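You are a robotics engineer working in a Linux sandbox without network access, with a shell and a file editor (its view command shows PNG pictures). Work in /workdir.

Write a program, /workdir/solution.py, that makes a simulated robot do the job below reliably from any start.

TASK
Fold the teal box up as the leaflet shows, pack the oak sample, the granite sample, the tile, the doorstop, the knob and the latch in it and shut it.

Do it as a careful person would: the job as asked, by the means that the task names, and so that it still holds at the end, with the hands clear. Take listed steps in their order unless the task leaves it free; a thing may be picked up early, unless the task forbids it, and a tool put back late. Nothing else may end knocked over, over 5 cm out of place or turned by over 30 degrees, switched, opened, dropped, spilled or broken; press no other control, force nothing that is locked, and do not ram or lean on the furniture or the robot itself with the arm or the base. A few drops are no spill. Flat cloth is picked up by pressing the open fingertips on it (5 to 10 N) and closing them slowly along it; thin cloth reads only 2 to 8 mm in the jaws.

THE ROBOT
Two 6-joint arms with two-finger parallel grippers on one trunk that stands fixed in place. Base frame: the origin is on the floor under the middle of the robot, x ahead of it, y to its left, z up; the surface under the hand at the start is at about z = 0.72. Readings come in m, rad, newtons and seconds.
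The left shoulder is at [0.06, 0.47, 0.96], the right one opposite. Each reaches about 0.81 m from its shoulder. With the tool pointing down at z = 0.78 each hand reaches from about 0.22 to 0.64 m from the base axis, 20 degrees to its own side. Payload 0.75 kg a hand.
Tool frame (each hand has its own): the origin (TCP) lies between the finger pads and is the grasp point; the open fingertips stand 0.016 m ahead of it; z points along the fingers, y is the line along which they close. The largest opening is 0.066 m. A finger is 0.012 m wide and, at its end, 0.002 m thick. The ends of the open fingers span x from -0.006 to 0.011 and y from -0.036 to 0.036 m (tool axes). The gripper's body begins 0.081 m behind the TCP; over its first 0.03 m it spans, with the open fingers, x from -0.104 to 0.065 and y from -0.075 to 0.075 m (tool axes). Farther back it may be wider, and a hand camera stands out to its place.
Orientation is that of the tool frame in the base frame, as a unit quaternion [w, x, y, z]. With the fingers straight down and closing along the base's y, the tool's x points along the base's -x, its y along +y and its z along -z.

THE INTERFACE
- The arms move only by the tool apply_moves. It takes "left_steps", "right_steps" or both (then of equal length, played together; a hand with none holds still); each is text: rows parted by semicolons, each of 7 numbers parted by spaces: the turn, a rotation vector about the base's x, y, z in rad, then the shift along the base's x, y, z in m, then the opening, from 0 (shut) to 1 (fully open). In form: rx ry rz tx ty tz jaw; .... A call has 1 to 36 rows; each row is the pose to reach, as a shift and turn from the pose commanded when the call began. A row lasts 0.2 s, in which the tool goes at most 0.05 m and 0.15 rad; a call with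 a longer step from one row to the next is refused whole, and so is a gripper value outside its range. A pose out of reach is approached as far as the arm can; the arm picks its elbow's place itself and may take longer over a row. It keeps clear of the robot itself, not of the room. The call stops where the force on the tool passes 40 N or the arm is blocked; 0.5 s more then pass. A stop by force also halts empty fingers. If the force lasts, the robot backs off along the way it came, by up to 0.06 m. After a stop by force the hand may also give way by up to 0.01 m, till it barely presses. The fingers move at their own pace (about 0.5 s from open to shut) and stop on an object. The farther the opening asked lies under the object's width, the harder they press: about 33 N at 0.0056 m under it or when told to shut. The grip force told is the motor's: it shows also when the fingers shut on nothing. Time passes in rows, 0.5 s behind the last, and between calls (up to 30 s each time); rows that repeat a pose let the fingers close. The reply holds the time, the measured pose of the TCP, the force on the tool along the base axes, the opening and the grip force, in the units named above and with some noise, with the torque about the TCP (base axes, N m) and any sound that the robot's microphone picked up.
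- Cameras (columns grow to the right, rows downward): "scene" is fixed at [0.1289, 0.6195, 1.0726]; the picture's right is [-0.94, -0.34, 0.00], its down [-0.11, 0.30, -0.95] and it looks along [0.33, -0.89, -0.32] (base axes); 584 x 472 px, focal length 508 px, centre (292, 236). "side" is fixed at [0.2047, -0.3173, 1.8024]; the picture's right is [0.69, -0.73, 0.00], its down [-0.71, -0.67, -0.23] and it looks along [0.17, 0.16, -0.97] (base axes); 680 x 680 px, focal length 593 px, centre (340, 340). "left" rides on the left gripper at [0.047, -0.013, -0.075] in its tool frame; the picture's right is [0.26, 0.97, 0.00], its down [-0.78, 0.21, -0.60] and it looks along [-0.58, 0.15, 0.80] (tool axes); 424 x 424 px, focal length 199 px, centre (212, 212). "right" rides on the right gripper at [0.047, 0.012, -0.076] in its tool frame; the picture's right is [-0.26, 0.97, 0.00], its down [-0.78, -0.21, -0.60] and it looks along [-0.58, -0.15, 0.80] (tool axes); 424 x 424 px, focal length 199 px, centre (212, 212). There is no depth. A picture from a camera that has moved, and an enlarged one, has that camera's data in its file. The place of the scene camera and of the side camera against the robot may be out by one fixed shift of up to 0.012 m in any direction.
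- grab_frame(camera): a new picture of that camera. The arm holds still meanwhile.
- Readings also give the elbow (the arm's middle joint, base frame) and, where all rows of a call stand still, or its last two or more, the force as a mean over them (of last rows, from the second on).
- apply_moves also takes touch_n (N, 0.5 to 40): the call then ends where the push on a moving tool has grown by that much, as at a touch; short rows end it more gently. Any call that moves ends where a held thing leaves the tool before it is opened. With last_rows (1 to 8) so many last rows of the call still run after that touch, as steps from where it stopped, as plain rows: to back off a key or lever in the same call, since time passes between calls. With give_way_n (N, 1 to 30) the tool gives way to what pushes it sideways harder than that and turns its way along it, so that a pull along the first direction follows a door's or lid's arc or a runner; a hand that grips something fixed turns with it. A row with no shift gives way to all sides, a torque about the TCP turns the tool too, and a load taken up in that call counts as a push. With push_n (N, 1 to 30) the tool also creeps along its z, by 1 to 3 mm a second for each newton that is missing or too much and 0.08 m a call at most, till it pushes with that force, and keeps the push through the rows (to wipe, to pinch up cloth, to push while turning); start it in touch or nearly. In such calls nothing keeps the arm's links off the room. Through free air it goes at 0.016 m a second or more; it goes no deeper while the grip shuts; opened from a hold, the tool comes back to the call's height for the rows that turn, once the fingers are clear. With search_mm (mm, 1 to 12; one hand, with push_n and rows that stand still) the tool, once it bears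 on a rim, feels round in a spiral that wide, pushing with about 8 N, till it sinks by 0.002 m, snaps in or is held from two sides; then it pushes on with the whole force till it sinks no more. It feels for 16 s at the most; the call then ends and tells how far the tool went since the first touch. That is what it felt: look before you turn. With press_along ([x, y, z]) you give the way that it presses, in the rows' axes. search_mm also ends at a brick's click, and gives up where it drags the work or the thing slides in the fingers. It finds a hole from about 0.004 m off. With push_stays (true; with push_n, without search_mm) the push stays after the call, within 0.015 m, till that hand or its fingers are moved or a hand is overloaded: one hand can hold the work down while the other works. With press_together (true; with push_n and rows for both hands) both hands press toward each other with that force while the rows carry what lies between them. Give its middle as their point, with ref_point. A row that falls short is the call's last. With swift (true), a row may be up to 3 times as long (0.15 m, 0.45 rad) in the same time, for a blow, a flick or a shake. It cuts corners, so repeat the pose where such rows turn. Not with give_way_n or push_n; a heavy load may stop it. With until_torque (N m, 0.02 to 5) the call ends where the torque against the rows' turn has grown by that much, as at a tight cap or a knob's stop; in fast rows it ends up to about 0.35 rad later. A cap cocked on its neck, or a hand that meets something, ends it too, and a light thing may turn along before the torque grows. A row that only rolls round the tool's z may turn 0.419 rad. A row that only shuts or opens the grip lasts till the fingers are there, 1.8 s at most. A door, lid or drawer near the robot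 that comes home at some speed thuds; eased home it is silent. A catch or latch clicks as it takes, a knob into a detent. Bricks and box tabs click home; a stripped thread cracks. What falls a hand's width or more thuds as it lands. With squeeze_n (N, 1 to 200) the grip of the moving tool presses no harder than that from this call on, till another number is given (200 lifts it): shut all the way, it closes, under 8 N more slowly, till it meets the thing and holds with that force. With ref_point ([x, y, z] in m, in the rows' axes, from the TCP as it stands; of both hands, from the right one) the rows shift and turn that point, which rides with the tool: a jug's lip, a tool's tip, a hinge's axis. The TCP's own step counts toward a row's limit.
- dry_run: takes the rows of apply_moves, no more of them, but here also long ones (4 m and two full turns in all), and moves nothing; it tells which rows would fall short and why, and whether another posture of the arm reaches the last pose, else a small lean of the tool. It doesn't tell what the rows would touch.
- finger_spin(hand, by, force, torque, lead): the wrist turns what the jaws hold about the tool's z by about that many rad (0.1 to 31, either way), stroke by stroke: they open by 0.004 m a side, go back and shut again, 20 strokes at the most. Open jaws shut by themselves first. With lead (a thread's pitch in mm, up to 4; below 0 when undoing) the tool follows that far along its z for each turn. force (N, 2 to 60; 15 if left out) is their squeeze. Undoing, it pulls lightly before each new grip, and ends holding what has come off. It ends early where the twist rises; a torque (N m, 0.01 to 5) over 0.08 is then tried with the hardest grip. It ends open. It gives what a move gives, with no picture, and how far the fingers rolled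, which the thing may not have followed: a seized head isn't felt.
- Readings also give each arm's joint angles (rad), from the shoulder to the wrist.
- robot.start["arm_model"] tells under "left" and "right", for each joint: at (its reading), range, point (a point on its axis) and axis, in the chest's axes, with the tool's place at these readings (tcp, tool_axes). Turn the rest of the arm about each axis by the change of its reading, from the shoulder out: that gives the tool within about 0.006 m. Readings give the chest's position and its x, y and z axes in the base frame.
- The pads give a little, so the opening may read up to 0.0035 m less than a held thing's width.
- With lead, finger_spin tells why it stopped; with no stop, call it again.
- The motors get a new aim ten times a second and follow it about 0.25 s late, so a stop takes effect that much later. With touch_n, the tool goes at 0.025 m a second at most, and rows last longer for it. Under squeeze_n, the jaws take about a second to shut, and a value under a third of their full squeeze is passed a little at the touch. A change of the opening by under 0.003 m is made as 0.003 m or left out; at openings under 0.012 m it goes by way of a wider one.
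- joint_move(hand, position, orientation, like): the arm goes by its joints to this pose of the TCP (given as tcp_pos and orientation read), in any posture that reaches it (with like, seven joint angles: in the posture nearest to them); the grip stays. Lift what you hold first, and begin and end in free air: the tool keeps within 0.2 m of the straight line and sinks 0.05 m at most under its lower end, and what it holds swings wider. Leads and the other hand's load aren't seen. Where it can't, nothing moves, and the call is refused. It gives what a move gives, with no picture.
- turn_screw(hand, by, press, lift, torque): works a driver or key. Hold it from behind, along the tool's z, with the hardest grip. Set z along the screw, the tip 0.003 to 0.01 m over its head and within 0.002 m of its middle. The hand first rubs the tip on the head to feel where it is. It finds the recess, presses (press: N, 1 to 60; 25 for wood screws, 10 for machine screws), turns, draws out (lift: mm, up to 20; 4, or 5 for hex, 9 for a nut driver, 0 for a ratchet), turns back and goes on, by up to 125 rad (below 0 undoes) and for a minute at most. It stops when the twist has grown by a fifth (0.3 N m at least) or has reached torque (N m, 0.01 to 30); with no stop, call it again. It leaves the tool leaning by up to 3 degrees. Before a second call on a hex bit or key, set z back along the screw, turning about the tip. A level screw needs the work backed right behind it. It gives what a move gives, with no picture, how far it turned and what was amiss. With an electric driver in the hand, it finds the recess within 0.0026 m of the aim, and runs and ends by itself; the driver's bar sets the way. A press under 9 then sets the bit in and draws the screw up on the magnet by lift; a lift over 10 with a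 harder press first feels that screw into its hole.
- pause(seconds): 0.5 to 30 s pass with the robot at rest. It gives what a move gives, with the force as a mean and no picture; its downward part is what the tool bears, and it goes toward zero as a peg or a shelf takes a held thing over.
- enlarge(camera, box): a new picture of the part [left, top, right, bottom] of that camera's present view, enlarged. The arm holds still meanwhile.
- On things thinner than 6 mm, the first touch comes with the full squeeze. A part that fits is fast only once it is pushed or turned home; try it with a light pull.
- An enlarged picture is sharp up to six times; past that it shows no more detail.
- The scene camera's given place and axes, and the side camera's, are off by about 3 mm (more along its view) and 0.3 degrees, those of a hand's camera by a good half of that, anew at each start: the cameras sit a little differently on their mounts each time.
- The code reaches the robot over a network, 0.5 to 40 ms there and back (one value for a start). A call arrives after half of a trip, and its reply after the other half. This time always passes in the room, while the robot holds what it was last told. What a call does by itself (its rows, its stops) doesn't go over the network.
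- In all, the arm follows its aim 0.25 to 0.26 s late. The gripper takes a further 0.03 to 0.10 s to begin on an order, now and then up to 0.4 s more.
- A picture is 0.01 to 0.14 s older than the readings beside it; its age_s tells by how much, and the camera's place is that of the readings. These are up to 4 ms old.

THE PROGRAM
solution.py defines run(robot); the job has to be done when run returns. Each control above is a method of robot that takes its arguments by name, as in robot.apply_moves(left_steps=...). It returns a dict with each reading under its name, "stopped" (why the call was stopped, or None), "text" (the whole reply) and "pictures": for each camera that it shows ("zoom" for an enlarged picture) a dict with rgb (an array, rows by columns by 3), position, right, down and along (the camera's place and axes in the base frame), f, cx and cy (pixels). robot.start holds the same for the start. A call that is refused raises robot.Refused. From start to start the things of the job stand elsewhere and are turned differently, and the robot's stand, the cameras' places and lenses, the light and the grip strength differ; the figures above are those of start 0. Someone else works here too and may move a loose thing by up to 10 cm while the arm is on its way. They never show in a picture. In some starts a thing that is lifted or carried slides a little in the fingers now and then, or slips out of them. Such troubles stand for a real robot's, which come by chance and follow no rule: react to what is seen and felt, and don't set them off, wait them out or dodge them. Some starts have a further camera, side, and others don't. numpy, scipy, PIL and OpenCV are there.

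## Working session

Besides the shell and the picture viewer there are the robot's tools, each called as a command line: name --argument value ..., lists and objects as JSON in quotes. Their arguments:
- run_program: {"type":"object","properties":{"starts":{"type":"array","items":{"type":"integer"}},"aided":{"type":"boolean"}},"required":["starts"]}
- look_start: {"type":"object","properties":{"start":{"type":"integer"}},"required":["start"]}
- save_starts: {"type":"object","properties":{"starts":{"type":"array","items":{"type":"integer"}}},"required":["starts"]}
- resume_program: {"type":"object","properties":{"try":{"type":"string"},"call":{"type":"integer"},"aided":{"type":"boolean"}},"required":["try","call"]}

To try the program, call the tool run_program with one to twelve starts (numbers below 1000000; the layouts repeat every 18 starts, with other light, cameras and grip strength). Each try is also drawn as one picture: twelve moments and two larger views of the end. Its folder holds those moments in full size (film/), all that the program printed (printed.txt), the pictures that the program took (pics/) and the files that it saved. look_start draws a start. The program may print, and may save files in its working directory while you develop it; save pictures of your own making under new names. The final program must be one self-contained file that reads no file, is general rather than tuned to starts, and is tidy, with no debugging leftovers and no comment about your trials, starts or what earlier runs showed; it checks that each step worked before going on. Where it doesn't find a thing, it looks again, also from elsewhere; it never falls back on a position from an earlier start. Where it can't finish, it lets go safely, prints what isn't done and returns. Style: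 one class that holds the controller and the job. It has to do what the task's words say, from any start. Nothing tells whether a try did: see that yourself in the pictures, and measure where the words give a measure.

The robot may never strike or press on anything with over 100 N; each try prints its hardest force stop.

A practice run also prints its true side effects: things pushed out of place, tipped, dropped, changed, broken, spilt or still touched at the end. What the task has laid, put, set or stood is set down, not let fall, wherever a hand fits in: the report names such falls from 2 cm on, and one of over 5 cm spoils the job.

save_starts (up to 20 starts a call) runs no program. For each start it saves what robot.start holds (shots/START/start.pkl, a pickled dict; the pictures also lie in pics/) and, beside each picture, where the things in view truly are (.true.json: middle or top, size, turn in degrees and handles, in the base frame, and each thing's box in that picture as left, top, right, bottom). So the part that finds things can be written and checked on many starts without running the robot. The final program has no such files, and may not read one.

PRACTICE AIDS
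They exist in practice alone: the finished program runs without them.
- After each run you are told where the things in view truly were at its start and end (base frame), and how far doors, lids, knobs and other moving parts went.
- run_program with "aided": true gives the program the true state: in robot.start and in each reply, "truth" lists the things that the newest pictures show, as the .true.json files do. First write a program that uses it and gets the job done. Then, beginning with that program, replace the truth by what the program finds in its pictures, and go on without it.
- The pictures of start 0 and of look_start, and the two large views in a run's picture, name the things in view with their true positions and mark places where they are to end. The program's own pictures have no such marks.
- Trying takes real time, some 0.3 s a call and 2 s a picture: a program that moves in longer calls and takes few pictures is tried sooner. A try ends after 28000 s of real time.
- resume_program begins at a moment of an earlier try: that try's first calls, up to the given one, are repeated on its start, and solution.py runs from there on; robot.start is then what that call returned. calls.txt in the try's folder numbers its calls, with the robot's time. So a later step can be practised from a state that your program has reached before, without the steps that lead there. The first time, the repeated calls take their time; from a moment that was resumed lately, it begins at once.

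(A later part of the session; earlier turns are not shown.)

```bash
cd /workdir/dev; cat j.py
```

```text
    # ------------------------------------------------------------ folding
    def take_hold(self, path, opening, hand='right'):
        """Come to the first frame of a path, look, and go on to the second; `path` gives the frames afresh."""
        self.approach(hand, path(), opening)
        self.glance(hand)
        self.move(hand, path()[:2], step=15, settle=True)
        return path()

    def hold_down(self, hand, path):
        self.approach(hand, path, 0)
        self.move(hand, shift(z=8) @ path[-1], settle=True)
        self.press(hand, path[-1], 20)

    @staticmethod
    def ear_pinch(ear, angle, width, height=0.0):
        """The inner fingertip stands just behind an ear's hinge, the outer one beyond the ear's end."""
        inward = -5 * np.sign(PANELS[ear].hinge[0, 1] * PANELS[ear].hinge[0, 3])
        return facing(PANELS[ear].hinge @ shift(-3.2, inward, CARD / 2 + height), angle, 0, off=width / 2)

    def pinch_path(self, ear):
        return [self.ear_pinch(ear, 87.6, 63, 45)] + [self.ear_pinch(ear, angle, 60) for angle in sweep(88, 138)]

    def handiest_ear(self, ears):
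        def room(ear):
            corners = apply(self.box, np.insert(PANELS[ear].outline, 2, 0, 1))
            return min(self.room('right', self.box @ self.pinch_path(ear)), self.within_table(corners).min() + 10, 30) \
                - 4 * self.tries['tip ear', (ear,), 0]
        return max(ears, key=room)

    def tip_ear(self, ear):
        """Tip a flat ear up by its end edge, so that it can be taken hold of."""
        arm = self.arms['right']
        self.make_room([('right', self.pinch_path(ear))], (ear,))
        self.approach('right', self.pinch_path(ear), OPEN)
        self.glance('right')
        level = (87.4, 88.8, 86.0, 87.4)[self.attempt % 4]  # the arm's true tilt is not known that well
        self.move('right', self.ear_pinch(ear, level, 64, 5), settle=True)
        self.move('right', self.ear_pinch(ear, level, 64), push=8)
        if self.jaws('right', 0, squeeze=7) > 52:
            self.move('right', self.ear_pinch(ear, 93, arm.width), twist=0.5, push=16)
        for angle in (102, 120, 138):
            if arm.width > 45:
                self.move('right', self.ear_pinch(ear, angle, arm.width), twist=2.4)
        if arm.width <= 45:
            self.move('right', shift(z=10) @ self.aim('right') @ arm.roll, push=0, frame=BASE)
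            raise Slip('the ear slid out from between the fingers')
        width = arm.width
        self.jaws('right', OPEN)
        self.move('right', self.ear_pinch(ear, 110, (width + OPEN) / 2))
        self.move('right', self.ear_pinch(ear, 110, OPEN, 45), push=0)

    @staticmethod
    def ear_edges(ear, angle, height=0.0, outward=0.0):
        """The fingers lie against the long edges of a tipped ear, whose side wall stands at `angle`."""
        hinge = PANELS[PANELS[ear].parent].hinge
        along = 126 * np.sign(hinge[1, 1] * PANELS[ear].hinge[1, 3])
        return facing(hinge @ turn('y', -angle) @ shift(25.4 + outward, along, 4.5 + height), 90, 0)

    @staticmethod
    def wall_path(side, first=65, top=140):
        hinge = PANELS[side].hinge
        return [facing(hinge, first, 74, off=22)] + [facing(hinge, angle, 26) for angle in sweep(first, top)]

    def raise_side(self, ear):
        """Hold a tipped ear by its edges, take the blank to where there is room, and turn the side wall up a little."""
        side, lifting = PANELS[ear].parent, [self.ear_edges(ear, angle) for angle in sweep(0, 56)]
        plan = self.plan_slide([('right', lifting), ('right', self.wall_path(side))], (), {ear: lifting[0]})
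        onward = [*plan.path, *plan.path[-1] @ inverse(lifting[0]) @ lifting] if plan.route is not None else lifting
        self.take_hold(lambda: [self.ear_edges(ear, 0, 45), lifting[0], *onward], 60)
        self.grip('right', 36, 48, squeeze=25)
        if plan.route is not None:
            self.slide(plan)
        self.move('right', lifting)
        self.wait(5)
        self.move('right', [self.ear_edges(ear, angle) for angle in sweep(46, 28)])
        self.jaws('right', 49)
        self.arms['right'].jaw = 58
        self.move('right', [self.ear_edges(ear, 28, 10, 3), self.ear_edges(ear, 28, 60, 3)], step=12)

    def take_flap(self, name, angle, length, radius, path, along=0.0):
        """Shut the jaws on a flap's faces, `radius` from its hinge; the hand may point more steeply than the flap lies."""
        hinge, slant = PANELS[name].hinge, np.radians(angle - self.bends[name])
        out = (radius - 3 * np.sin(slant)) * np.cos(slant)
        outer, inner = length * np.sin(slant) + CARD / 2, out * np.tan(slant) - CARD / 2
        off = (outer + inner) / 2
        self.take_hold(lambda: [facing(hinge, angle, reach, along, off) for reach in (length + 25, out)] + list(path),
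                       max(outer - inner + 10, 26))
        self.grip('right', 1.5, 26)
        self.move('right', facing(hinge, angle, radius, along), step=6)
        if self.arms['right'].width < 1.2:
            raise Slip('the %s has slid out of the fingers' % name)

    def stand_side(self, side):
        """Bend a side wall far past upright and hold it there, so that it springs back to about upright."""
        hinge, first = PANELS[side].hinge, max(65, self.bends[side])
        top = 140 if max(self.bends[ear] for ear in EARS if PANELS[ear].parent == side) < 50 else 92  # ears meet the floor
        path = self.wall_path(side, first, top)
        self.make_room([('right', path)])
        self.take_flap(side, first, 49, 26, path[1:])
        self.move('right', path[1:])
        self.wait(20)
        self.move('right', [facing(hinge, angle, 26) for angle in sweep(top, 82)])
        self.jaws('right', 22)
        self.move('right', facing(hinge, 82, 74))

    def ear_grip(self, ear, angle, out=42.0, depth=14.0):
        """The hand comes down along the hinge of an upright ear and has it between the fingers."""
        hinge = crease(ear, self.bends)
        up = np.sign(hinge[2, 1])
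        return hinge @ turn('y', -angle) @ shift(out, up * (21.7 - depth), 0) @ turn('x', 90 * up)

    def ear_path(self, ear):
        rest = self.bends[ear]
        return [self.ear_grip(ear, rest, depth=-35)] + [self.ear_grip(ear, angle) for angle in sweep(rest, 158)]

    def turn_ears(self, *ears):
        """Turn the ears of one side wall in, while the left hand holds the front flap down."""
        tips = shift(-55 if ears[0][-1] == '+' else 55, 183, CARD) @ turn('x', -35) @ DOWN @ turn('z', 90)
        hold = [shift(z=40) @ tips, tips]
        self.make_room([('left', hold)] + [('right', self.ear_path(ear)) for ear in ears], ('front', 'inner'))
        self.hold_down('left', hold)
        for ear in ears:
            side = PANELS[ear].parent
            path = self.take_hold(lambda: self.ear_path(ear), 24)
            self.grip('right', 1.5, 9)
            self.move('right', path[2:], twist=8)
            self.wait(15)
            self.bends[side] = 88.0  # the ear draws its wall upright, from where that springs back a little
            self.move('right', [self.ear_grip(ear, angle) for angle in sweep(158, 90)], twist=8)
            self.jaws('right', 16)
            self.move('right', self.ear_grip(ear, 90, depth=-30))
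            self.bends.update({ear: 89.0, side: 82.0})
        self.move('left', hold[0], push=0)

    @staticmethod
    def tipping(wall, grip, top):
        """A path that comes to a grip on the tray and tips the tray over a wall's hinge."""
        hinge = PANELS[wall].hinge
        return [grip @ shift(z=-55)] + [hinge @ turn('y', angle) @ inverse(hinge) @ grip for angle in sweep(0, top)]

    def tip_tray(self, path, newtons, seconds, opening):
        """The table bends the flat wall that the tray is tipped over, which then stands off it."""
        self.move('right', path[2:], push=newtons)
        self.wait(seconds)
        self.move('right', path[:0:-1], push=0)
        self.jaws('right', opening)
        self.move('right', path[0])

    def start_front(self):
        def path():
            return self.tipping('front', self.ear_grip('front ear-', self.bends['front ear-'], 32, 28), 50)
        self.make_room([('right', path())], ('front',))
        frames = self.take_hold(path, 22)
        self.grip('right', 1.5, 9)
        self.tip_tray(frames, 10, 10, 16)

    def raise_front(self):
        """Take the whole front flap deep between the fingers and bring the front wall upright."""
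        hinge = PANELS['front'].hinge
        path = [facing(hinge, angle, 34) for angle in sweep(45, 90)]
        self.make_room([('right', [facing(hinge, 45, 120, off=24)] + path)])
        self.take_flap('front', 45, 94, 43, path)
        self.jaws('right', 10)
        self.move('right', path[0], step=6)
        self.grip('right', 1.2, 6)
        self.move('right', path)
        self.wait(15)
        self.move('right', [facing(hinge, angle, 34) for angle in sweep(90, 50)])
        self.jaws('right', 30)
        self.move('right', facing(hinge, 50, 125))

    @staticmethod
    def rim_grip(front, rim, out=1.3):
        """The fingertips lie on the narrow rim, and the fingers keep the inner wall in line with it."""
        return facing(crease('rim', {'front': front}), rim, out)

    def curl_path(self):
        front, rim = self.bends['front'], self.bends['rim']
        return [self.rim_grip(front, rim, 85), self.rim_grip(front - 1, rim)] \
            + [self.rim_grip(front - 6, angle) for angle in sweep(rim, 146 - front)]

    def curl_rim(self):
        """Bend the crease at the front wall's top, while the wall is kept low."""
        self.make_room([('right', self.curl_path())])
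        path = self.take_hold(self.curl_path, 26)
        front = self.bends['front']
        self.check_box('right')
        self.grip('right', 1.5, 9)
        self.move('right', path[2:], push=5)
        self.wait(10)
        self.move('right', [self.rim_grip(front - 3, angle) for angle in sweep(141 - front, 50)], push=0)
        self.jaws('right', 24)
        self.move('right', self.rim_grip(front - 3, 50, 85))

    @staticmethod
    def astride(y, z, lean, width):
        """The fingers stand astride the front wall, the outer one's tip at y and z."""
        return facing(shift(0, y, z) @ turn('z', 90), 90 - lean, 0, off=-width / 2)

    def roll_in(self):
        """The right hand holds the floor down; the left one stands the front wall up and rolls its top over the ears."""
        tips = shift(0, -42, CARD) @ turn('x', 28) @ DOWN
        hold = [shift(z=60) @ tips, tips]
        path = [self.astride(*key[:4]) for key in ROLLING]
        self.make_room([('left', path), ('right', hold)])
        self.hold_down('right', hold)
        self.approach('left', path, 50)
        self.glance('left')
        for frame, (*_, width, push) in zip(path[1:], ROLLING[1:]):
            self.arms['left'].jaw = width
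            if not self.rub('left', frame, push):
                self.press('right', tips, 20)
        self.seat_tabs('left')
        self.move('right', hold[0], push=0)

    def seat_tabs(self, hand):
        """Squeeze the front wall's layers together, so that the tabs get over their slots, and stroke them down."""
        for _ in range(3):
            width = self.jaws(hand, 0)
            if width < 9.6:
                break
            self.jaws(hand, width + 5)  # rocking the fingers lifts the tabs, which scrape on the floor
            self.rub(hand, self.astride(103.5, 15, -6, width + 4), 0)
            self.jaws(hand, 0)
            self.rub(hand, self.astride(103, 17, 5, (width + 9) / 2), 0)
        for height in (12, 7):
            self.jaws(hand, 0)
            self.jaws(hand, 0, squeeze=6)
            self.rub(hand, self.astride(103, height, 0, 9), 8)
            if self.clicks >= 2:
                break
        self.jaws(hand, 24, squeeze=6)
        self.move(hand, self.astride(110, 90, 0, 24), push=0)

    def rub(self, hand, frame, push):
        """Move with the card between the fingers; the robot stops short of the end if the card gives way."""
        try:
            self.move(hand, frame, step=10, twist=4, push=push)
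        except Slip as trouble:
            if 'left the tool' not in str(trouble):
                raise
            arm = self.arms[hand]
            arm.way = vec(0, -1, -1, 0, 0, 0)  # such a stop leaves the arm hanging below its command
            arm.command = self.command(hand, arm.q)
            return False
        return True

    @staticmethod
    def front_grip(height=26.0):
        return facing(shift(0, 98.1, CARD / 2) @ turn('z', 90), 90, height)

    def lock_front(self):
        """Press on the front wall's top, so that its tabs click into their slots; if they don't, seat them anew."""
        press = [self.front_grip(height) @ turn('z', 90) for height in (75, 51)]
        pinch = [self.front_grip(80), self.front_grip(18)]
        hand = max(HANDS, key=lambda hand: self.room_for(self.place[None], [(hand, press), (hand, pinch)])[0])
        self.make_room([(hand, press), (hand, pinch)])
        self.park(HANDS[hand == 'left'])
        self.approach(hand, press, OPEN)
        self.glance(hand)
        self.move(hand, shift(z=8) @ press[1], settle=True)
        self.press(hand, press[1], 25)
        self.move(hand, press[0], push=0)
        if not self.locked:
            self.take_hold(lambda: pinch, 46, hand=hand)
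            self.seat_tabs(hand)

    def start_back(self):
        path = self.tipping('back', self.front_grip(), 75)
        self.make_room([('right', path)], ('back',))
        self.take_hold(lambda: path, 30)
        self.grip('right', 5, 11)
        self.tip_tray(path, 5, 5, 30)
```

```bash
cd /workdir/dev; cat p.py; cat show.py; cat fake.py; cat dry
```

```text
    # ------------------------------------------------------------ packing
    def thing_places(self):
        """Places of all the things, packed or not, in the base frame."""
        return {**self.things, **{name: self.from_box(spot) for name, spot in self.packed.items()}}

    def from_box(self, spots):
        spots = np.asarray(spots, float)
        return np.concatenate([apply(self.box, spots * (1, 1, 0))[..., :2], spots[..., 2:] + self.place[2]], -1)

    def note_place(self, name, place):
        """Keep a thing's place: in the box's frame if it lies packed, else in the base frame."""
        spot = vec(*apply(inverse(self.box), vec(*place[:2], TABLE))[:2], place[2] - self.place[2])
        self.things.pop(name, None)
        self.packed.pop(name, None)
        if self.locked and stowed(name, spot):
            self.packed[name] = spot
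        else:
            self.things[name] = place

    def lying(self, place):
        """Frame of a thing that lies on the table, or on the tray's floor."""
        return on_table(place) @ shift(z=CARD * self.in_tray(place))

    def obstacles(self, but):
        """Points along the edges of the box and round the tops of the other things."""
        points = [apply(self.box, rim_points(self.bends, 6))]
        for name, place in self.thing_places().items():
            if name != but:
                kind = KINDS[name]
                points += [apply(on_table(place), along_outline(kind.outline * size, 6, kind.height)) for size in (1, 0.4)]
        return np.concatenate(points)

    @staticmethod
    def hover(grips):
        """From where the hand's camera has in view what is to be gripped."""
        frames = grips @ shift(z=-HOVER / 2)
        frames[..., 2, 3] = grips[..., 2, 3] + HOVER
        return frames

    def usable(self, hand, grips, width, points):
        """Margins of grips that are come to from above."""
        rooms = self.room(hand, np.stack([shift(z=HOVER) @ grips, self.hover(grips), grips], 1), ROLLS[:1])
        for i in np.flatnonzero(rooms > 0):
            rooms[i] = min(rooms[i], 2 * hand_gap(grips[i], width, points) + 6)
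        return rooms

    def plan_move(self, name, goals, costs=0.0):
        """The best hand and grip to take a thing to one of these places, where it has to lie free."""
        kind, points = KINDS[name], self.obstacles(name)
        local = np.abs(apply(inverse(on_table(goals)), points)[..., :2])
        apart = np.linalg.norm(local, axis=-1) - kind.radius if kind.round else (local - kind.outline.max(0)).max(-1)
        free = apart.min(1) > 3
        goals, costs = goals[free], (costs - np.minimum(apart.min(1), 12))[free]
        best, plan = -np.inf, None
        for hand, roll, (about, width, skews) in itertools.product(HANDS, ROLLS, kind.grips) if len(goals) else ():
            grips = [shift(kind.hold, 0, 7.5 + lean / 20 if kind.domed else 11.5) @ turn('z', about) @ shift(-depth)
                     @ turn('y', lean) @ DOWN @ shift(z=6) @ roll for lean, depth in zip(LEANS, DEPTHS)]
            askew = shift(kind.hold) @ turn('z', skews) @ shift(-kind.hold)
            starts = self.lying(self.things[name]) @ askew
            takes = np.array([self.usable(hand, starts @ grip, min(width + 24, OPEN), points) for grip in grips])
            takes = np.where(takes > 4, np.minimum(takes, 16), -np.inf) - LEANS[:, None] / 3 \
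                - (not kind.round) * np.abs(skews) / 2 - 14 * (about % 180 > 0)
            if takes.max() + 16 - costs.min() <= best:
                continue
            puts = np.array([self.usable(hand, on_table(goals) @ shift(z=CARD) @ grip, width + 6, points) for grip in grips])
            puts = np.where(puts > 4, np.minimum(puts, 16), -np.inf) - costs
            tilts = np.abs(LEANS[:, None] - LEANS)
            scores = takes.max(1)[:, None] + puts.max(1) - np.where(tilts > 20, np.inf, tilts / 2)
            if scores.max() > best:
                best, (i, j) = scores.max(), np.unravel_index(scores.argmax(), scores.shape)
                k = takes[i].argmax()
                plan = SimpleNamespace(name=name, hand=hand, width=width, skew=skews[k], take=askew[k] @ grips[i],
                                       put=grips[j], goal=goals[puts[j].argmax()], score=best)
        return plan

    def plan_packing(self, name):
        """A move to one of the thing's own slots, or, where that keeps failing, to any free spot of the tray."""
        yaws = range(0, 360, 30) if KINDS[name].round else (90, -90)
        plan = self.plan_move(name, self.from_box([(x, y, yaw) for x, y in KINDS[name].slots for yaw in yaws]))
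        if plan is None and self.attempt > 1:
            spots = grid_of(range(-60, 61, 12), range(-72, 61, 12), (0, 90, 180, -90))
            plan = self.plan_move(name, self.from_box(spots[stowed(name, spots)]))
        return plan

    def plan_fetch(self, name, route=None):
        """A move to a free spot of the table, clear of a route of the box, where the left hand can take the thing upright."""
        spots = grid_of(range(280, 561, 40), range(80, 401, 40), range(0, 360, 45))
        far = np.linalg.norm(spots[:, :2] - SHOULDER['left'][:2], axis=1)
        good = (self.within_table(spots) > 45) & (far < 540) & (self.clearance(on_table(spots)[:, :3, 3]) > 80)
        if route is not None:
            good &= self.gaps_to(route, spots[:, :2]).min(0) > KINDS[name].radius + 25
        costs = far / 50 - np.minimum(self.within_table(spots), 140) / 10
        return self.plan_move(name, spots[good], costs[good]) if good.any() else None

    def clear_way(self, route):
        """Set aside the things that lie on a route of the box."""
        for name in sorted(self.things, key=lambda name: -self.things[name][1]):
            if self.gaps_to(route, self.things[name][None, :2]).min() < KINDS[name].radius + 9:
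                if plan := self.plan_fetch(name, route):
                    self.move_thing(plan)

    def move_thing(self, plan):
        """Look at a thing from just over it, take it, and set it down at the plan's goal."""
        name, hand, arm = plan.name, plan.hand, self.arms[plan.hand]
        self.park(HANDS[hand == 'left'])
        self.handling = True
        up, planned = shift(z=HOVER), self.things[name]
        take = self.lying(planned) @ plan.take
        self.approach(hand, [self.hover(take), take], OPEN, BASE, ROLLS[:1])
        place = self.spot(hand, name)
        if np.abs((place - planned) * (1, 1, 0.7)).max() > 12:
            raise Slip('the %s lies elsewhere now' % name)
        take, put = self.lying(place) @ plan.take, self.lying(plan.goal) @ plan.put
        arm.jaw = min(plan.width + 22 + abs(plan.skew) / 2, OPEN)
        self.move(hand, shift(z=30) @ take, settle=True, frame=BASE)
        if KINDS[name].domed:  # only its foot can be held, with the fingertips on the table
            self.move(hand, shift(z=7) @ take, step=15, settle=True, frame=BASE)
            self.move(hand, take, push=4, frame=BASE)
        else:
            self.move(hand, take, step=15, settle=True, frame=BASE)
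        self.grip(hand, 12, plan.width + 3, squeeze=KINDS[name].squeeze)
        try:
            self.move(hand, up @ take, step=7, push=0, frame=BASE)
            self.carry(hand, put)
            if self.in_tray(plan.goal):
                self.check_box(hand, KINDS[name].radius)
            self.move(hand, shift(z=25) @ put, step=15, settle=True, frame=BASE)
            self.move(hand, put, step=8, push=3, frame=BASE)
            if arm.width < 10:
                raise Slip('the %s has slipped out' % name)
        except Slip:
            if arm.width > 10:
                self.put_back(hand, take)
            raise
        self.jaws(hand, arm.width + 9)
        self.note_place(name, plan.goal)
        self.move(hand, up @ put, step=20, push=0, frame=BASE)
        self.handling = False

    def carry(self, hand, grip):
        self.travel(hand, self.choose_posture(hand, np.array([shift(z=HOVER) @ grip, grip]), ROLLS[:1])[1])

    def put_back(self, hand, take):
        self.rise(hand, HOVER)
        self.carry(hand, take)
        self.move(hand, take, step=12, push=3, frame=BASE)

    def pack(self):
        """Pack one thing; where none can be, bring the tray or a thing to where it can."""
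        def best(planner):
            return max(filter(None, map(planner, self.things)), key=lambda plan: plan.score, default=None)

        slots = [facing(shift(x, y, CARD) @ turn('z', 90), 70, 8) @ turn('z', 90) for x in (-48, 48) for y in (-54, 50)]
        plan = best(self.plan_packing)
        if plan is None or plan.score < 32:
            self.make_room([('left', [shift(z=HOVER) @ slot, slot]) for slot in slots], clearing=plan is None)
            plan = best(self.plan_packing) or best(self.plan_fetch)
        if plan is None:  # the box may stand in the way
            self.make_room([], clearing=False, berth=60.0)
            plan = best(self.plan_packing) or best(self.plan_fetch)
        if plan is None:
            raise Slip('no hand can take the ' + ' or the '.join(self.things))
        self.move_thing(plan)
"""show.py run call [call..]: the views with the state that was believed just after"""
exec(open('/workdir/dev/o.py').read())
R=glob.glob('/workdir/runs/%s*'%sys.argv[1])[0]; L=pickle.load(open(R+'/log.pkl','rb')); rec=[r for r in L['rec'] if 'n' in r]
pics=sorted(f for f in glob.glob(R+'/pics/*.png') if '/000_' not in f)
def getview(n):
    i=[r['n'] for r in rec].index(n); r=rec[i]; v=make_view(loadpic(pics[i+len(pics)-len(rec)]),r['hand'],r['q']); set_camera(v,r['state'][ERRORS[r['hand']]]); return v,r
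def true_state(r):
    s=r['state'].copy(); s[PLACE]=r['tplace']; s[BENDS]=[r['tb'].get(n,0) for n in NAMES]; return s
if __name__=='__main__' and len(sys.argv)>2:
    ims=[]
    for a in sys.argv[2:]:
        v,r=getview(int(a.rstrip('t'))); s=true_state(r) if a[-1]=='t' else r['state']
        ims.append(draw(v,s,1.4*424/v.image.shape[0],a+' %s %.2f %d'%(r['by'],*agreement([v],state_frames(s)))))
    grid(ims,3,'/tmp/a.png')
"""kinematic stand-in with perfect sight: checks the planning on all layouts"""
import traceback,sys,pickle,numpy as np,time,json,glob
exec(compile(''.join(open('/workdir/dev/'+f).read() for f in 'g.py v.py w.py i.py c.py l.py j.py p.py s.py'.split()),'all','exec'))
np.set_printoptions(precision=0,suppress=True,linewidth=200)
LAY=pickle.load(open('/workdir/dev/layouts.pkl','rb'))
def nearest(postures, like):
    postures = like + (postures - like + np.pi) % (2 * np.pi) - np.pi
    far = np.abs(postures - like).sum(-1, keepdims=True)
    return np.where(far[0] <= far[1], postures[0], postures[1])
class Fake:
    Refused=ZeroDivisionError
    def __init__(s,st):
        s.start=pickle.load(open(f'/workdir/shots/{st%18}/start.pkl','rb')); s.r=dict(s.start); s.n=0; s.rows=0; s.limit=set()
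        s.T={h:forward(h,np.delete(s.r[h+'_joint angles'],2)*JOINT_SIGN[h])@inverse(TIPS) for h in HANDS}; s.r['stopped']=None; s.r['text']=''
    def set(s,h,T):
        q=nearest(backward(h,T@TIPS),np.delete(s.r[h+'_joint angles'],2)*JOINT_SIGN[h]); s.r[h+'_joint angles']=np.insert(q*JOINT_SIGN[h],2,0); s.T[h]=T
        for j in np.flatnonzero((q<JOINT_LOW)|(q>JOINT_HIGH)): s.limit.add(h[0]+str(j+1)+':'+[x.name for x in traceback.extract_stack() if x.filename=='all'][-3])
    def apply_moves(s,**k):
        s.n+=1
        for h in HANDS:
            if h+'_steps' in k:
                T0=s.T[h]
                for row in k[h+'_steps'].split(';'):
                    s.rows+=1; v=np.array(row.split(),float); T=spin(v[:3])@T0; T[:3,3]=T0[:3,3]+v[3:6]*1e3; s.set(h,T); s.r[h+'_width']=max(v[6]*.0659,.058)
        return dict(s.r)
    def joint_move(s,hand,position,orientation,like):
        T=np.eye(4); T[:3,:3]=Rotation.from_quat(np.roll(orientation,-1)).as_matrix(); T[:3,3]=np.array(position)*1e3; s.r[hand+'_joint angles']=like; s.set(hand,T); return dict(s.r)
    def pause(s,**k): return dict(s.r)
class Dry(BoxPacker):
    def get_ready(s):
        L=LAY[s.st%18]; s.place=L['place'].copy(); s.things={n:p.copy() for n,p in L['things'].items()}; s.leaflet=on_table(L['leaflet']); s.table=L['table']; s.clicks=2; s.log=[]
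        s.rng=np.random.default_rng(s.st)
        if s.st>=18:
            s.place+=s.rng.normal(0,(5,4,.5)); s.leaflet=s.leaflet@shift(*s.rng.normal(0,(5,10)))
            for a in s.arms.values(): a.offset=s.rng.normal(0,.02,6)*(.7,.7,.7,1.3,1,1.3)
            for e in EARS: s.tries['tip ear',(e,),0]=int(s.rng.random()<.25)
        for h in HANDS: s.park(h)
    def survey(s,expected=None):
        s.bends.update({k:v+(s.st>=18)*s.rng.uniform(-2.5,2.5) for k,v in (expected or {}).items()}); s.place=s.place+(s.st>=18)*s.rng.normal(0,(2,3,.6)); s.watch('left'); s.overlook('right',apply(s.box,vec(0,-50,0)))
    def check_box(s,*a,**k): return s.state()
    def settle(s,h): pass
    def jaws(s,h,w,**k): return super().jaws(h,w,**k) if k.get('squeeze')==7 else min(super().jaws(h,w,**k),9)
    def grip(s,*a,**k): pass
    def lead(s,h,q): return 0
    def spot(s,h,n): return s.things[n]
    def look_for_things(s): pass
    def approach(s,hand,path,width,frame=None,rolls=ROLLS):
        r=s.room(hand,(s.box if frame is None else frame)@np.array(path),rolls)
        if frame is None: s.least=min(s.least,r)
        super().approach(hand,path,width,frame,rolls)
    def slide(s,p): s.slid=True; super().slide(p)
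    def move_thing(s,p):
        s.log.append('%s:%s%s%s l%d/%d k%d'%(p.name[:3],p.hand[0],'' if s.in_tray(p.goal) else ' FETCH',' LONG'*(p.width==60),np.degrees(np.arccos(-p.take[2,2])).round(),np.degrees(np.arccos(-p.put[2,2])).round(),p.skew*(not KINDS[p.name].round))); super().move_thing(p)
    def perform(s,a,args,b):
        s.least=99; p=s.place.copy(); s.slid=False; s.robot.limit=set()
        try: a(*args)
        except Slip as e: print(s.st,s.log,'FAIL',a.__name__,args,e,'room',round(s.least),s.place); raise SystemExit
        s.survey(b)
        if a.__name__!='pack' or s.slid: s.log.append(a.__name__[:4]+a.__name__.split('_')[-1][:1].upper()*('_' in a.__name__)+(''.join(x[0]+x[-1] for x in args[:1]))+('[%d,%d,%d]'%tuple(s.place*(.1,.1,1)) if s.slid else '')+('!%d'%s.least if s.least<8 else '')+(str(s.robot.limit) if s.robot.limit else ''))
for st in map(int,sys.argv[1:]):
    t=time.time(); f=Fake(st); d=Dry(f); d.st=st; d.least=99
    try: d.work(); print(st,' '.join(d.log),'| calls',f.n,'rows',f.rows,'%.0fs'%(time.time()-t))
    except SystemExit: pass
#!/bin/bash
cd /workdir/dev; export OMP_NUM_THREADS=1 OPENBLAS_NUM_THREADS=1; (python3 fake.py $(seq ${1:-0} 2 ${2:-17}) > /tmp/f1 2>&1 &  python3 fake.py $(seq $((${1:-0}+1)) 2 ${2:-17}) >/tmp/f2 2>&1; wait); cat /tmp/f1 /tmp/f2 | grep -v "^The box" | tr -d "'" > /tmp/dry.txt
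python3 - <<'PY'
import re
for l in open('/tmp/dry.txt'):
    w=l.split()
    if not re.search(r'FAIL|Error|\{|!-|![0-2]\b|Not done',l): continue
    print(w[0],int(w[0])%18 if w[0].isdigit() else l,'slides',len(re.findall(r'\[\d+,',l)),' '.join(x for x in re.findall(r'\S*(?:!-|![0-2]\b|\{)\S*|FAIL.*|.*Error.*',l))[:260])
PY
```

```bash
cd /workdir/dev; cat c.py
```

```text
class Slip(Exception):
    """A step went otherwise than it should; it can be tried again."""


class OutOfReach(Slip):
    """A hand did not get to where it should."""


class Stuck(Exception):
    """The job cannot go on."""


class BoxPacker:
    """Folds the mailer box, packs it and shuts it, going by what the cameras on the hands see."""

    # ------------------------------------------------------------ driving the arms
    def __init__(self, robot):
        self.robot = robot
        self.arms = {hand: SimpleNamespace(errors=np.zeros(12), offset=np.zeros(6), way=np.zeros(6), trim=np.zeros((2, 6)),
                                           push=np.zeros(3), roll=ROLLS[0], jaw=OPEN) for hand in HANDS}
        self.place = vec(0, 0, 0)
        self.bends = dict.fromkeys(PANELS, 0.0)
        self.leaflet = on_table((NEAREST_LEAFLET, 0, 0)) @ np.diag((1, 9, 1, 1))
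        self.table = None
        self.things = {}
        self.packed = {}
        self.tries = collections.Counter()
        self.attempt = 0
        self.clicks = 0
        self.doubts = []
        self.handling = False
        self.read(robot.start)
        for hand in HANDS:
            self.lose_track(hand)

    @property
    def box(self):
        return on_table(self.place)

    @property
    def locked(self):
        return self.clicks >= 2 and self.bends['front'] > 75

    def height(self, **bends):
        return max(rim_points({**self.bends, **bends})[:, 2].max(), 25)

    def read(self, reply):
        self.clicks += sum(line.count('click') for line in reply.get('text', '').splitlines() if line.startswith('heard'))
        for hand, arm in self.arms.items():
            if hand + '_tcp_pos' in reply:
                arm.q = np.delete(reply[hand + '_joint angles'], 2) * JOINT_SIGN[hand]
                arm.width, arm.force = reply[hand + '_width'] * 1000, reply[hand + '_force']
        return reply

    def hand(self, hand):
        """Where a hand is, in the base frame."""
        return forward(hand, self.arms[hand].q + self.arms[hand].offset)

    def aim(self, hand):
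        return forward(hand, self.arms[hand].want + self.arms[hand].offset)

    def lose_track(self, hand):
        """After a stop, an arm's command is only known to lie near its reading."""
        arm = self.arms[hand]
        arm.command, arm.want = forward(hand, arm.q) @ inverse(TIPS), arm.q
        arm.push, arm.lost = np.zeros(3), True

    def reset(self, hand, q):
        """Go by the joints to a posture, so that the command is known again."""
        arm, tcp = self.arms[hand], forward(hand, q) @ inverse(TIPS)
        before = arm.q
        reply = self.read(self.robot.joint_move(
            hand=hand, position=list(tcp[:3, 3] / 1000), like=list(np.insert(q * JOINT_SIGN[hand], 2, 0)),
            orientation=list(np.roll(Rotation.from_matrix(tcp[:3, :3]).as_quat(), 1))))
        self.lose_track(hand)
        if reply['stopped']:
            raise Slip(reply['stopped'])
        arm.command, arm.way, arm.lost = tcp, np.sign(arm.q - before), False

    def lead(self, hand, q):
        """How far the command has to lead the joints, against their friction and the wanted push."""
        arm, frames, rates = self.arms[hand], chain(hand, q), joint_rates(hand, q)
        points, tips, along = frames[:6, :3, 3], frames[6, :3, 3], frames[6, :3, 2]
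        weight = 1.2 * points[2] + 0.9 * (tips - 215 * along) + 1.1 * (tips - 125 * along) - 3.2 * points[1]
        load = -np.cross(rates[1, 3:], weight)[2] / 1040
        rising = vec(2.2, -4.5 * load, 1, 3.5, 3, 3) / 1000 + arm.trim[0]
        falling = vec(-2.2, -29.5 * load, -13, -2.5, -5, -4) / 1000 + arm.trim[1]
        return (rising * (1 + arm.way) + falling * (1 - arm.way)) / 2 + rates[:, :3] @ arm.push / JOINT_STIFFNESS

    def command(self, hand, q):
        arm = self.arms[hand]
        arm.way = np.clip(arm.way + (q - arm.want) / 0.0007, -1, 1)
        arm.want = q
        return forward(hand, q + self.lead(hand, q)) @ inverse(TIPS)

    def send(self, hand, commands, **options):
        """Play commanded frames of the TCP; tells whether one of them was out of reach."""
        arm, rows, short = self.arms[hand], [], False
        last = arm.command
        for command in commands:
            distance, angle = gap(last, command)
            count = int(max(distance / 48, angle / 8.2)) + 1
            rows += [blend(last, command, (i + 1) / count) for i in range(count)]
            last = command
        for i in range(0, len(rows), 36):
            text = '; '.join(' '.join('%.5f' % value for value in (
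                *turn_between(arm.command, row), *(row - arm.command)[:3, 3] / 1000, arm.jaw / OPEN))
                for row in rows[i:i + 36])
            reply = self.read(self.robot.apply_moves(**{hand + '_steps': text}, **options))
            arm.command = rows[i:i + 36][-1]
            short |= 'out of reach' in reply['text']
            if reply['stopped']:
                for either in HANDS:
                    self.lose_track(either)
                raise Slip(reply['stopped'])
        arm.lost |= short
        return short

    def move(self, hand, path, step=30.0, twist=6.0, push=None, settle=False, frame=None):
        """Take a hand through frames given in the box's frame; `push` is the force to end with."""
        arm = self.arms[hand]
        last, goals = self.aim(hand), []
        for goal in (self.box if frame is None else frame) @ np.reshape(path, (-1, 4, 4)) @ arm.roll:
            distance, angle = gap(last, goal)
            count = int(max(distance / step, angle / twist)) + 1
            goals += [blend(last, goal, (i + 1) / count) for i in range(count)]
            last = goal
        pushes = [arm.push] * len(goals)
        if push is not None:
            push = self.box[:3, :3] @ (vec(0, 0, -push) if np.isscalar(push) else vec(*push))
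            goals += goals[-1:] * (3 - len(goals))
            pushes = np.linspace(arm.push, push, len(goals) + 1)[1:]
        commands = []
        for goal, arm.push in zip(goals, pushes):
            q = follow(hand, goal, arm.want + arm.offset) - arm.offset
            for between in np.linspace(arm.want, q, int(np.abs(q - arm.want).max() / 0.18) + 2)[1:]:
                commands.append(self.command(hand, between))
        if self.send(hand, commands) and gap(self.hand(hand), self.aim(hand))[0] > 10:
            self.lose_track(hand)
            raise OutOfReach('a pose was out of reach')
        if settle:
            self.settle(hand)

    def settle(self, hand):
        """Work off what is left between a free hand and its aim."""
        arm = self.arms[hand]
        for tries in range(3):
            distance, angle = gap(self.hand(hand), self.aim(hand))
            if distance < 1.2 and angle < 0.8 or tries == 2 and distance < 3:
                return
            if distance > 18 or distance > 7 and arm.force @ (self.hand(hand) - self.aim(hand))[:3, 3] > 14 * distance:
                raise Slip('the %s hand met something on its way' % hand)
            error = arm.want - arm.q
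            large = np.abs(error) > vec(1, 0.8, 1, 2.5, 2, 4) / 1000
            gain = np.where(error * arm.way > 0, 0.9, 0.5)
            arm.trim[(arm.way < 0) * 1, np.arange(6)] += np.clip(error, -0.008, 0.008) * large * gain
            arm.trim = np.clip(arm.trim, -0.012, 0.012)
            arm.way = np.where(large, np.sign(error), arm.way)
            self.send(hand, [self.command(hand, arm.want)])

    def press(self, hand, frame, newtons):
        """Press a hand down at a frame, till about this force is felt."""
        push = newtons / 4
        for _ in range(3):
            self.move(hand, frame, push=push)
            missing = newtons - self.arms[hand].force[2]
            if missing < 3:
                return
            push = min(push + 0.8 * missing, 30)

    def jaws(self, hand, width, squeeze=200):
        arm = self.arms[hand]
        arm.jaw = min(width, OPEN)
        self.send(hand, [arm.command], squeeze_n=squeeze)
        return arm.width

    def grip(self, hand, least, most, squeeze=200):
        """Shut the jaws on something that should be this thick."""
        if not least < self.jaws(hand, 0, squeeze) < most:
            raise Slip('the %s hand holds %.1f mm' % (hand, self.arms[hand].width))

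    def wait(self, seconds):
        self.read(self.robot.pause(seconds=seconds))

    def glide(self, hand, postures):
        if len(postures):
            self.send(hand, [self.command(hand, q - self.arms[hand].offset) for q in postures])

    def rise(self, hand, height):
        arm = self.arms[hand]
        arm.push = np.zeros(3)
        self.glide(hand, lift(hand, arm.want + arm.offset, height)[1:])

    def travel(self, hand, goal):
        """By the joints to a posture in the air, in an arc that is high enough to pass the box and the leaflet."""
        arm = self.arms[hand]
        if arm.lost:
            self.lose_track(hand)
            with contextlib.suppress(self.robot.Refused):
                self.reset(hand, arm.q - vec(0, 0.03, 0, 0, 0, 0))
        start = arm.want + arm.offset
        shares = np.linspace(0, 1, int(np.abs(goal - start).max() / 0.13) + 2)
        for arc in (0, 0.08, 0.16, 0.28, 0.4):
            path = start + np.outer(shares, goal - start)
            path[:, 1] -= arc * np.minimum(2 * np.sin(np.pi * shares), 1)
            points = apply(np.array([forward(hand, q) for q in path]), np.r_[HAND_HULL, [(0, 0, 10)]])
            margins = np.minimum(points[..., 2] - TABLE - self.height(), self.clearance(points)).min(1)
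            if np.all(margins > np.minimum(np.interp(shares, (0, 1), margins[[0, -1]]) - 4, 25)):
                break
        self.glide(hand, path[1:])
        if arm.lost or np.abs(arm.q - arm.want).max() > 0.4:
            self.reset(hand, arm.want)

    def choose_posture(self, hand, path, rolls):
        """The roll of the hand and the posture to begin a path in: roomy all along, and near the present one."""
        paths = np.array([path @ roll for roll in rolls])
        rooms, firsts = self.rooms(hand, paths), backward(hand, paths[:, 0])
        if rooms.max() < -8:
            raise Slip('there is no room for the %s hand' % hand)
        scores = np.minimum(rooms, 18) - np.abs(firsts - self.arms[hand].q).sum(-1)
        wrist, roll = np.unravel_index(scores.argmax(), scores.shape)
        return rolls[roll], firsts[wrist, roll]

    def approach(self, hand, path, width, frame=None, rolls=ROLLS):
        """Bring a hand from above to the first frame of a path."""
        arm, height = self.arms[hand], self.height() + 45
        roll, posture = self.choose_posture(hand, (self.box if frame is None else frame) @ np.array(path), rolls)
        self.rise(hand, height)
        arm.roll, arm.jaw = roll, min(width, OPEN)
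        descent = lift(hand, posture, height)[::-1]
        self.travel(hand, descent[0])
        self.glide(hand, descent[1:])

    def park(self, hand):
        spot = shift(300, 420 if hand == 'left' else -420, 1020)
        if gap(self.hand(hand), spot)[0] > 20:
            self.approach(hand, [spot @ DOWN], OPEN, BASE)

    def let_go(self):
        """Loosen both hands from whatever they touch and draw them back."""
        for hand, arm in self.arms.items():
            for _ in range(3):
                try:
                    if self.hand(hand)[2, 3] < TABLE + 260:
                        if arm.jaw < arm.width - 2:
                            self.jaws(hand, arm.width + 16)
                        away = shift(z=10) @ self.aim(hand) @ shift(z=-45)
                        if self.room(hand, away[None], ROLLS[:1]) > -5:
                            self.move(hand, away @ arm.roll, push=0, frame=BASE)
                        self.rise(hand, self.height() + 60)
                    break
                except Slip:
                    continue

    # ------------------------------------------------------------ finding room
    def clearance(self, points):
        """Distance of points from the leaflet, which leans back from its foot."""
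        ahead, aside, height = np.moveaxis(apply(inverse(self.leaflet), points), -1, 0)
        return np.maximum(0.8 * (0.73 * height - ahead), np.maximum(np.abs(aside) - 215, height - 270))

    def within_table(self, points):
        cells = np.clip((points[..., :2] - TABLE_CORNER) / TABLE_STEP, 0, vec(*self.table.shape[::-1]) - 1).astype(int)
        return self.table[cells[..., 1], cells[..., 0]]

    def rooms(self, hand, paths):
        """Least margin of paths (..., n, 4, 4) to the joints' limits, the robot's plate, the leaflet and the table.

        The first axis tells which way the wrist is bent. Where it is nearly straight, the rolls have little margin."""
        q = np.unwrap(backward(hand, paths), axis=-2) - self.arms[hand].offset
        joints = np.minimum(q - JOINT_LOW, JOINT_HIGH - q) * vec(100, 250, 80, 150, 100, 150)
        joints[..., 3::2] *= np.minimum(np.abs(q[..., 4:5]), 0.7)
        swing = np.abs(np.diff(q[..., 3], prepend=q[..., :1, 3])).max(-1)
        points = apply(paths, HAND_HULL)
        around = np.minimum(self.clearance(points), points[..., 2] - TABLE + 5).min((-1, -2))
        rooms = np.minimum(np.minimum(joints.min((-1, -2)), 25 * (2 - swing)), around)
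        near = (rooms > -15) & (points[..., 0].min((-1, -2)) < PLATE_FRONT + 45)
        x, _, z = np.moveaxis(apply(forward(hand, q[near]), OPEN_HULL), -1, 0)  # the robot goes by its own readings
        rooms[near] = np.minimum(rooms[near], np.maximum(x - PLATE_FRONT, z - PLATE_TOP).min((-1, -2)) + 4)
        return rooms

    def room(self, hand, paths, rolls=ROLLS):
        return np.max([self.rooms(hand, paths @ roll) for roll in rolls], (0, 1))

    def in_tray(self, place):
        return np.abs(apply(inverse(self.box), vec(*place[:2], TABLE))[:2]).max() < 96

    def gaps_to(self, places, points):
        """How far the low parts of the box, at these places, stay from points of the table (last axis)."""
        rim = rim_points(self.bends)
        local = apply(inverse(on_table(places)), np.insert(points, 2, TABLE, 1))[..., :2]
        apart = cKDTree(rim[rim[:, 2] < 35, :2]).query(local, distance_upper_bound=120)[0]
        return np.where(np.abs(local).max(-1) < 100, 0, apart)

    def box_room(self, places, support=(), berth=0.0):
        """Least margin of the box at these places to what is around it, beyond a berth for the things.

        The floor and the panels named need the table under them."""
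        frames = on_table(places)
        points = apply(frames, rim_points(self.bends))
        room = np.minimum(self.clearance(points), np.where(points[..., 2] > TABLE + 30, points[..., 0] - PLATE_FRONT, 99)).min(-1)
        for name, place in self.things.items():
            if not self.in_tray(place):
                room = np.minimum(room, self.gaps_to(places, place[None, :2])[:, 0] - KINDS[name].radius - berth)
        corners = np.concatenate([PANELS[name].outline for name in ('floor', *support)])
        return np.minimum(room, self.within_table(apply(frames, np.insert(corners, 2, 0, 1))).min(-1) + 15)

    def room_for(self, places, needs, support=(), berth=0.0):
        """Least margin at each place of the box, for these (hand, path) needs."""
        room = self.box_room(places, support, berth)
        for hand, path in needs:
            good = room > -15
            room[good] = np.minimum(room[good], self.room(hand, on_table(places[good])[:, None] @ np.array(path)))
        return room

    def handles(self):
        """Grips on the side walls to slide the box by: the wall, the hand's angle, and the place along the wall.

        The hand leans outward, so that it leaves a wall at the outer end of its play, clear of the lid's wings."""
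        raised = self.bends['back'] + self.bends['lid']
        sides = sorted((side for side in SIDES if self.bends[side] > RAISED), key=lambda side: self.bends[side] < 60)
        keys = [(side, np.clip(self.bends[side], 65, 82), ahead * PANELS[side].hinge[1, 1])
                for side in sides for ahead in (0, -45, 45) if raised < 78 + ahead / 2]
        return {key: facing(PANELS[key[0]].hinge, key[1], HANDLE, key[2]) for key in keys}

    @contextlib.contextmanager
    def holding_side(self, key, onward):
        """The right hand has a side wall by one of its handles meanwhile."""
        side, angle, along = key
        handle = self.handles()[key]
        self.watch('left')
        self.take_flap(side, angle, 49, HANDLE, onward, along)
        yield
        self.jaws('right', 22)
        self.move('right', handle @ shift(z=-50))
        self.survey({side: max(self.bends[side], 32)})

    def routes(self, place):
        """Ways for the box to a place: straight, or with one part of the change made first or last."""
        for first in ((0.5, 0.5, 0.5), (1, 0, 0), (0, 1, 0), (1, 1, 0), (0, 0, 1), (1, 0, 1), (0, 1, 1)):
            corners = (self.place, self.place + (place - self.place) * first, place)
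            yield np.concatenate([np.linspace(a, b, int(np.abs((b - a) * (1, 1, 3)).max() / 20) + 2)
                                  for a, b in zip(corners, corners[1:])])

    def plan_slide(self, needs, support, handles, berth=0.0):
        """The route and the handle that give these needs the most room; no route if the box stands well enough."""
        plan = SimpleNamespace(route=None, room=self.room_for(self.place[None], needs, support, berth)[0])
        if plan.room > 8.5 or not handles:
            return plan
        places = grid_of(range(270, 561, 10), range(-680, 61, 20), range(-56, 57, 8))
        rooms = np.concatenate([self.room_for(part, needs, support, berth) for part in np.array_split(places, 8)])
        scores = np.minimum(rooms, 28) - np.linalg.norm((places - self.place) * (1, 1, 3), axis=1) / 80
        best = plan.room + 3
        for i in np.argsort(-scores)[:60]:
            for route in self.routes(places[i]):
                if scores[i] <= best:
                    return plan
                passing = self.box_room(route, (), berth)
                score = scores[i] + 3 * min(passing.min() - min(passing[0], 6) + 1, 0)
                for key, handle in handles.items() if score > best else ():
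                    path = on_table(route) @ handle
                    path = np.r_[path[:1] @ shift(z=-50), path, path[-1:] @ shift(z=-50)]
                    room = self.room('right', path)
                    carried = min(score, 3 * room)
                    if carried > best and room > -4:
                        best, plan = carried, SimpleNamespace(route=route, room=rooms[i] + carried - scores[i], key=key,
                                                              handle=handle, path=inverse(self.box) @ path[1:-1])
        return plan

    def slide(self, plan):
        """Slide the box along a route, by the handle that the right hand holds."""
        route = plan.route + np.linspace(self.place - plan.route[0], 0, len(plan.route))
        frames = on_table(route) @ plan.handle
        step, twist = (10, 3) if self.packed else (21, 7)
        try:
            self.move('right', shift(z=1) @ frames, step=step, twist=twist, frame=BASE)
            self.place = route[-1]
        except OutOfReach:
            self.place = route[max(np.argmin([gap(frame, self.hand('right'))[0] for frame in frames]) - 1, 0)]
        self.move('right', plan.handle)

    def make_room(self, needs, support=(), clearing=True, berth=0.0):
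        """Slide the box to where the hands can do what comes next; things that lie in its way are set aside."""
        for _ in range(2):
            plan = self.plan_slide(needs, support, self.handles(), berth)
            if plan.room < 6 and self.things and clearing:
                free = self.plan_slide(needs, support, self.handles(), berth=-np.inf)
                if free.route is not None and free.room > plan.room + 4:
                    self.clear_way(free.route)
                    plan = self.plan_slide(needs, support, self.handles())
            if plan.route is None:
                return
            with self.holding_side(plan.key, plan.path):
                self.slide(plan)
            if self.room_for(self.place[None], needs, support)[0] > 3:
                return
```

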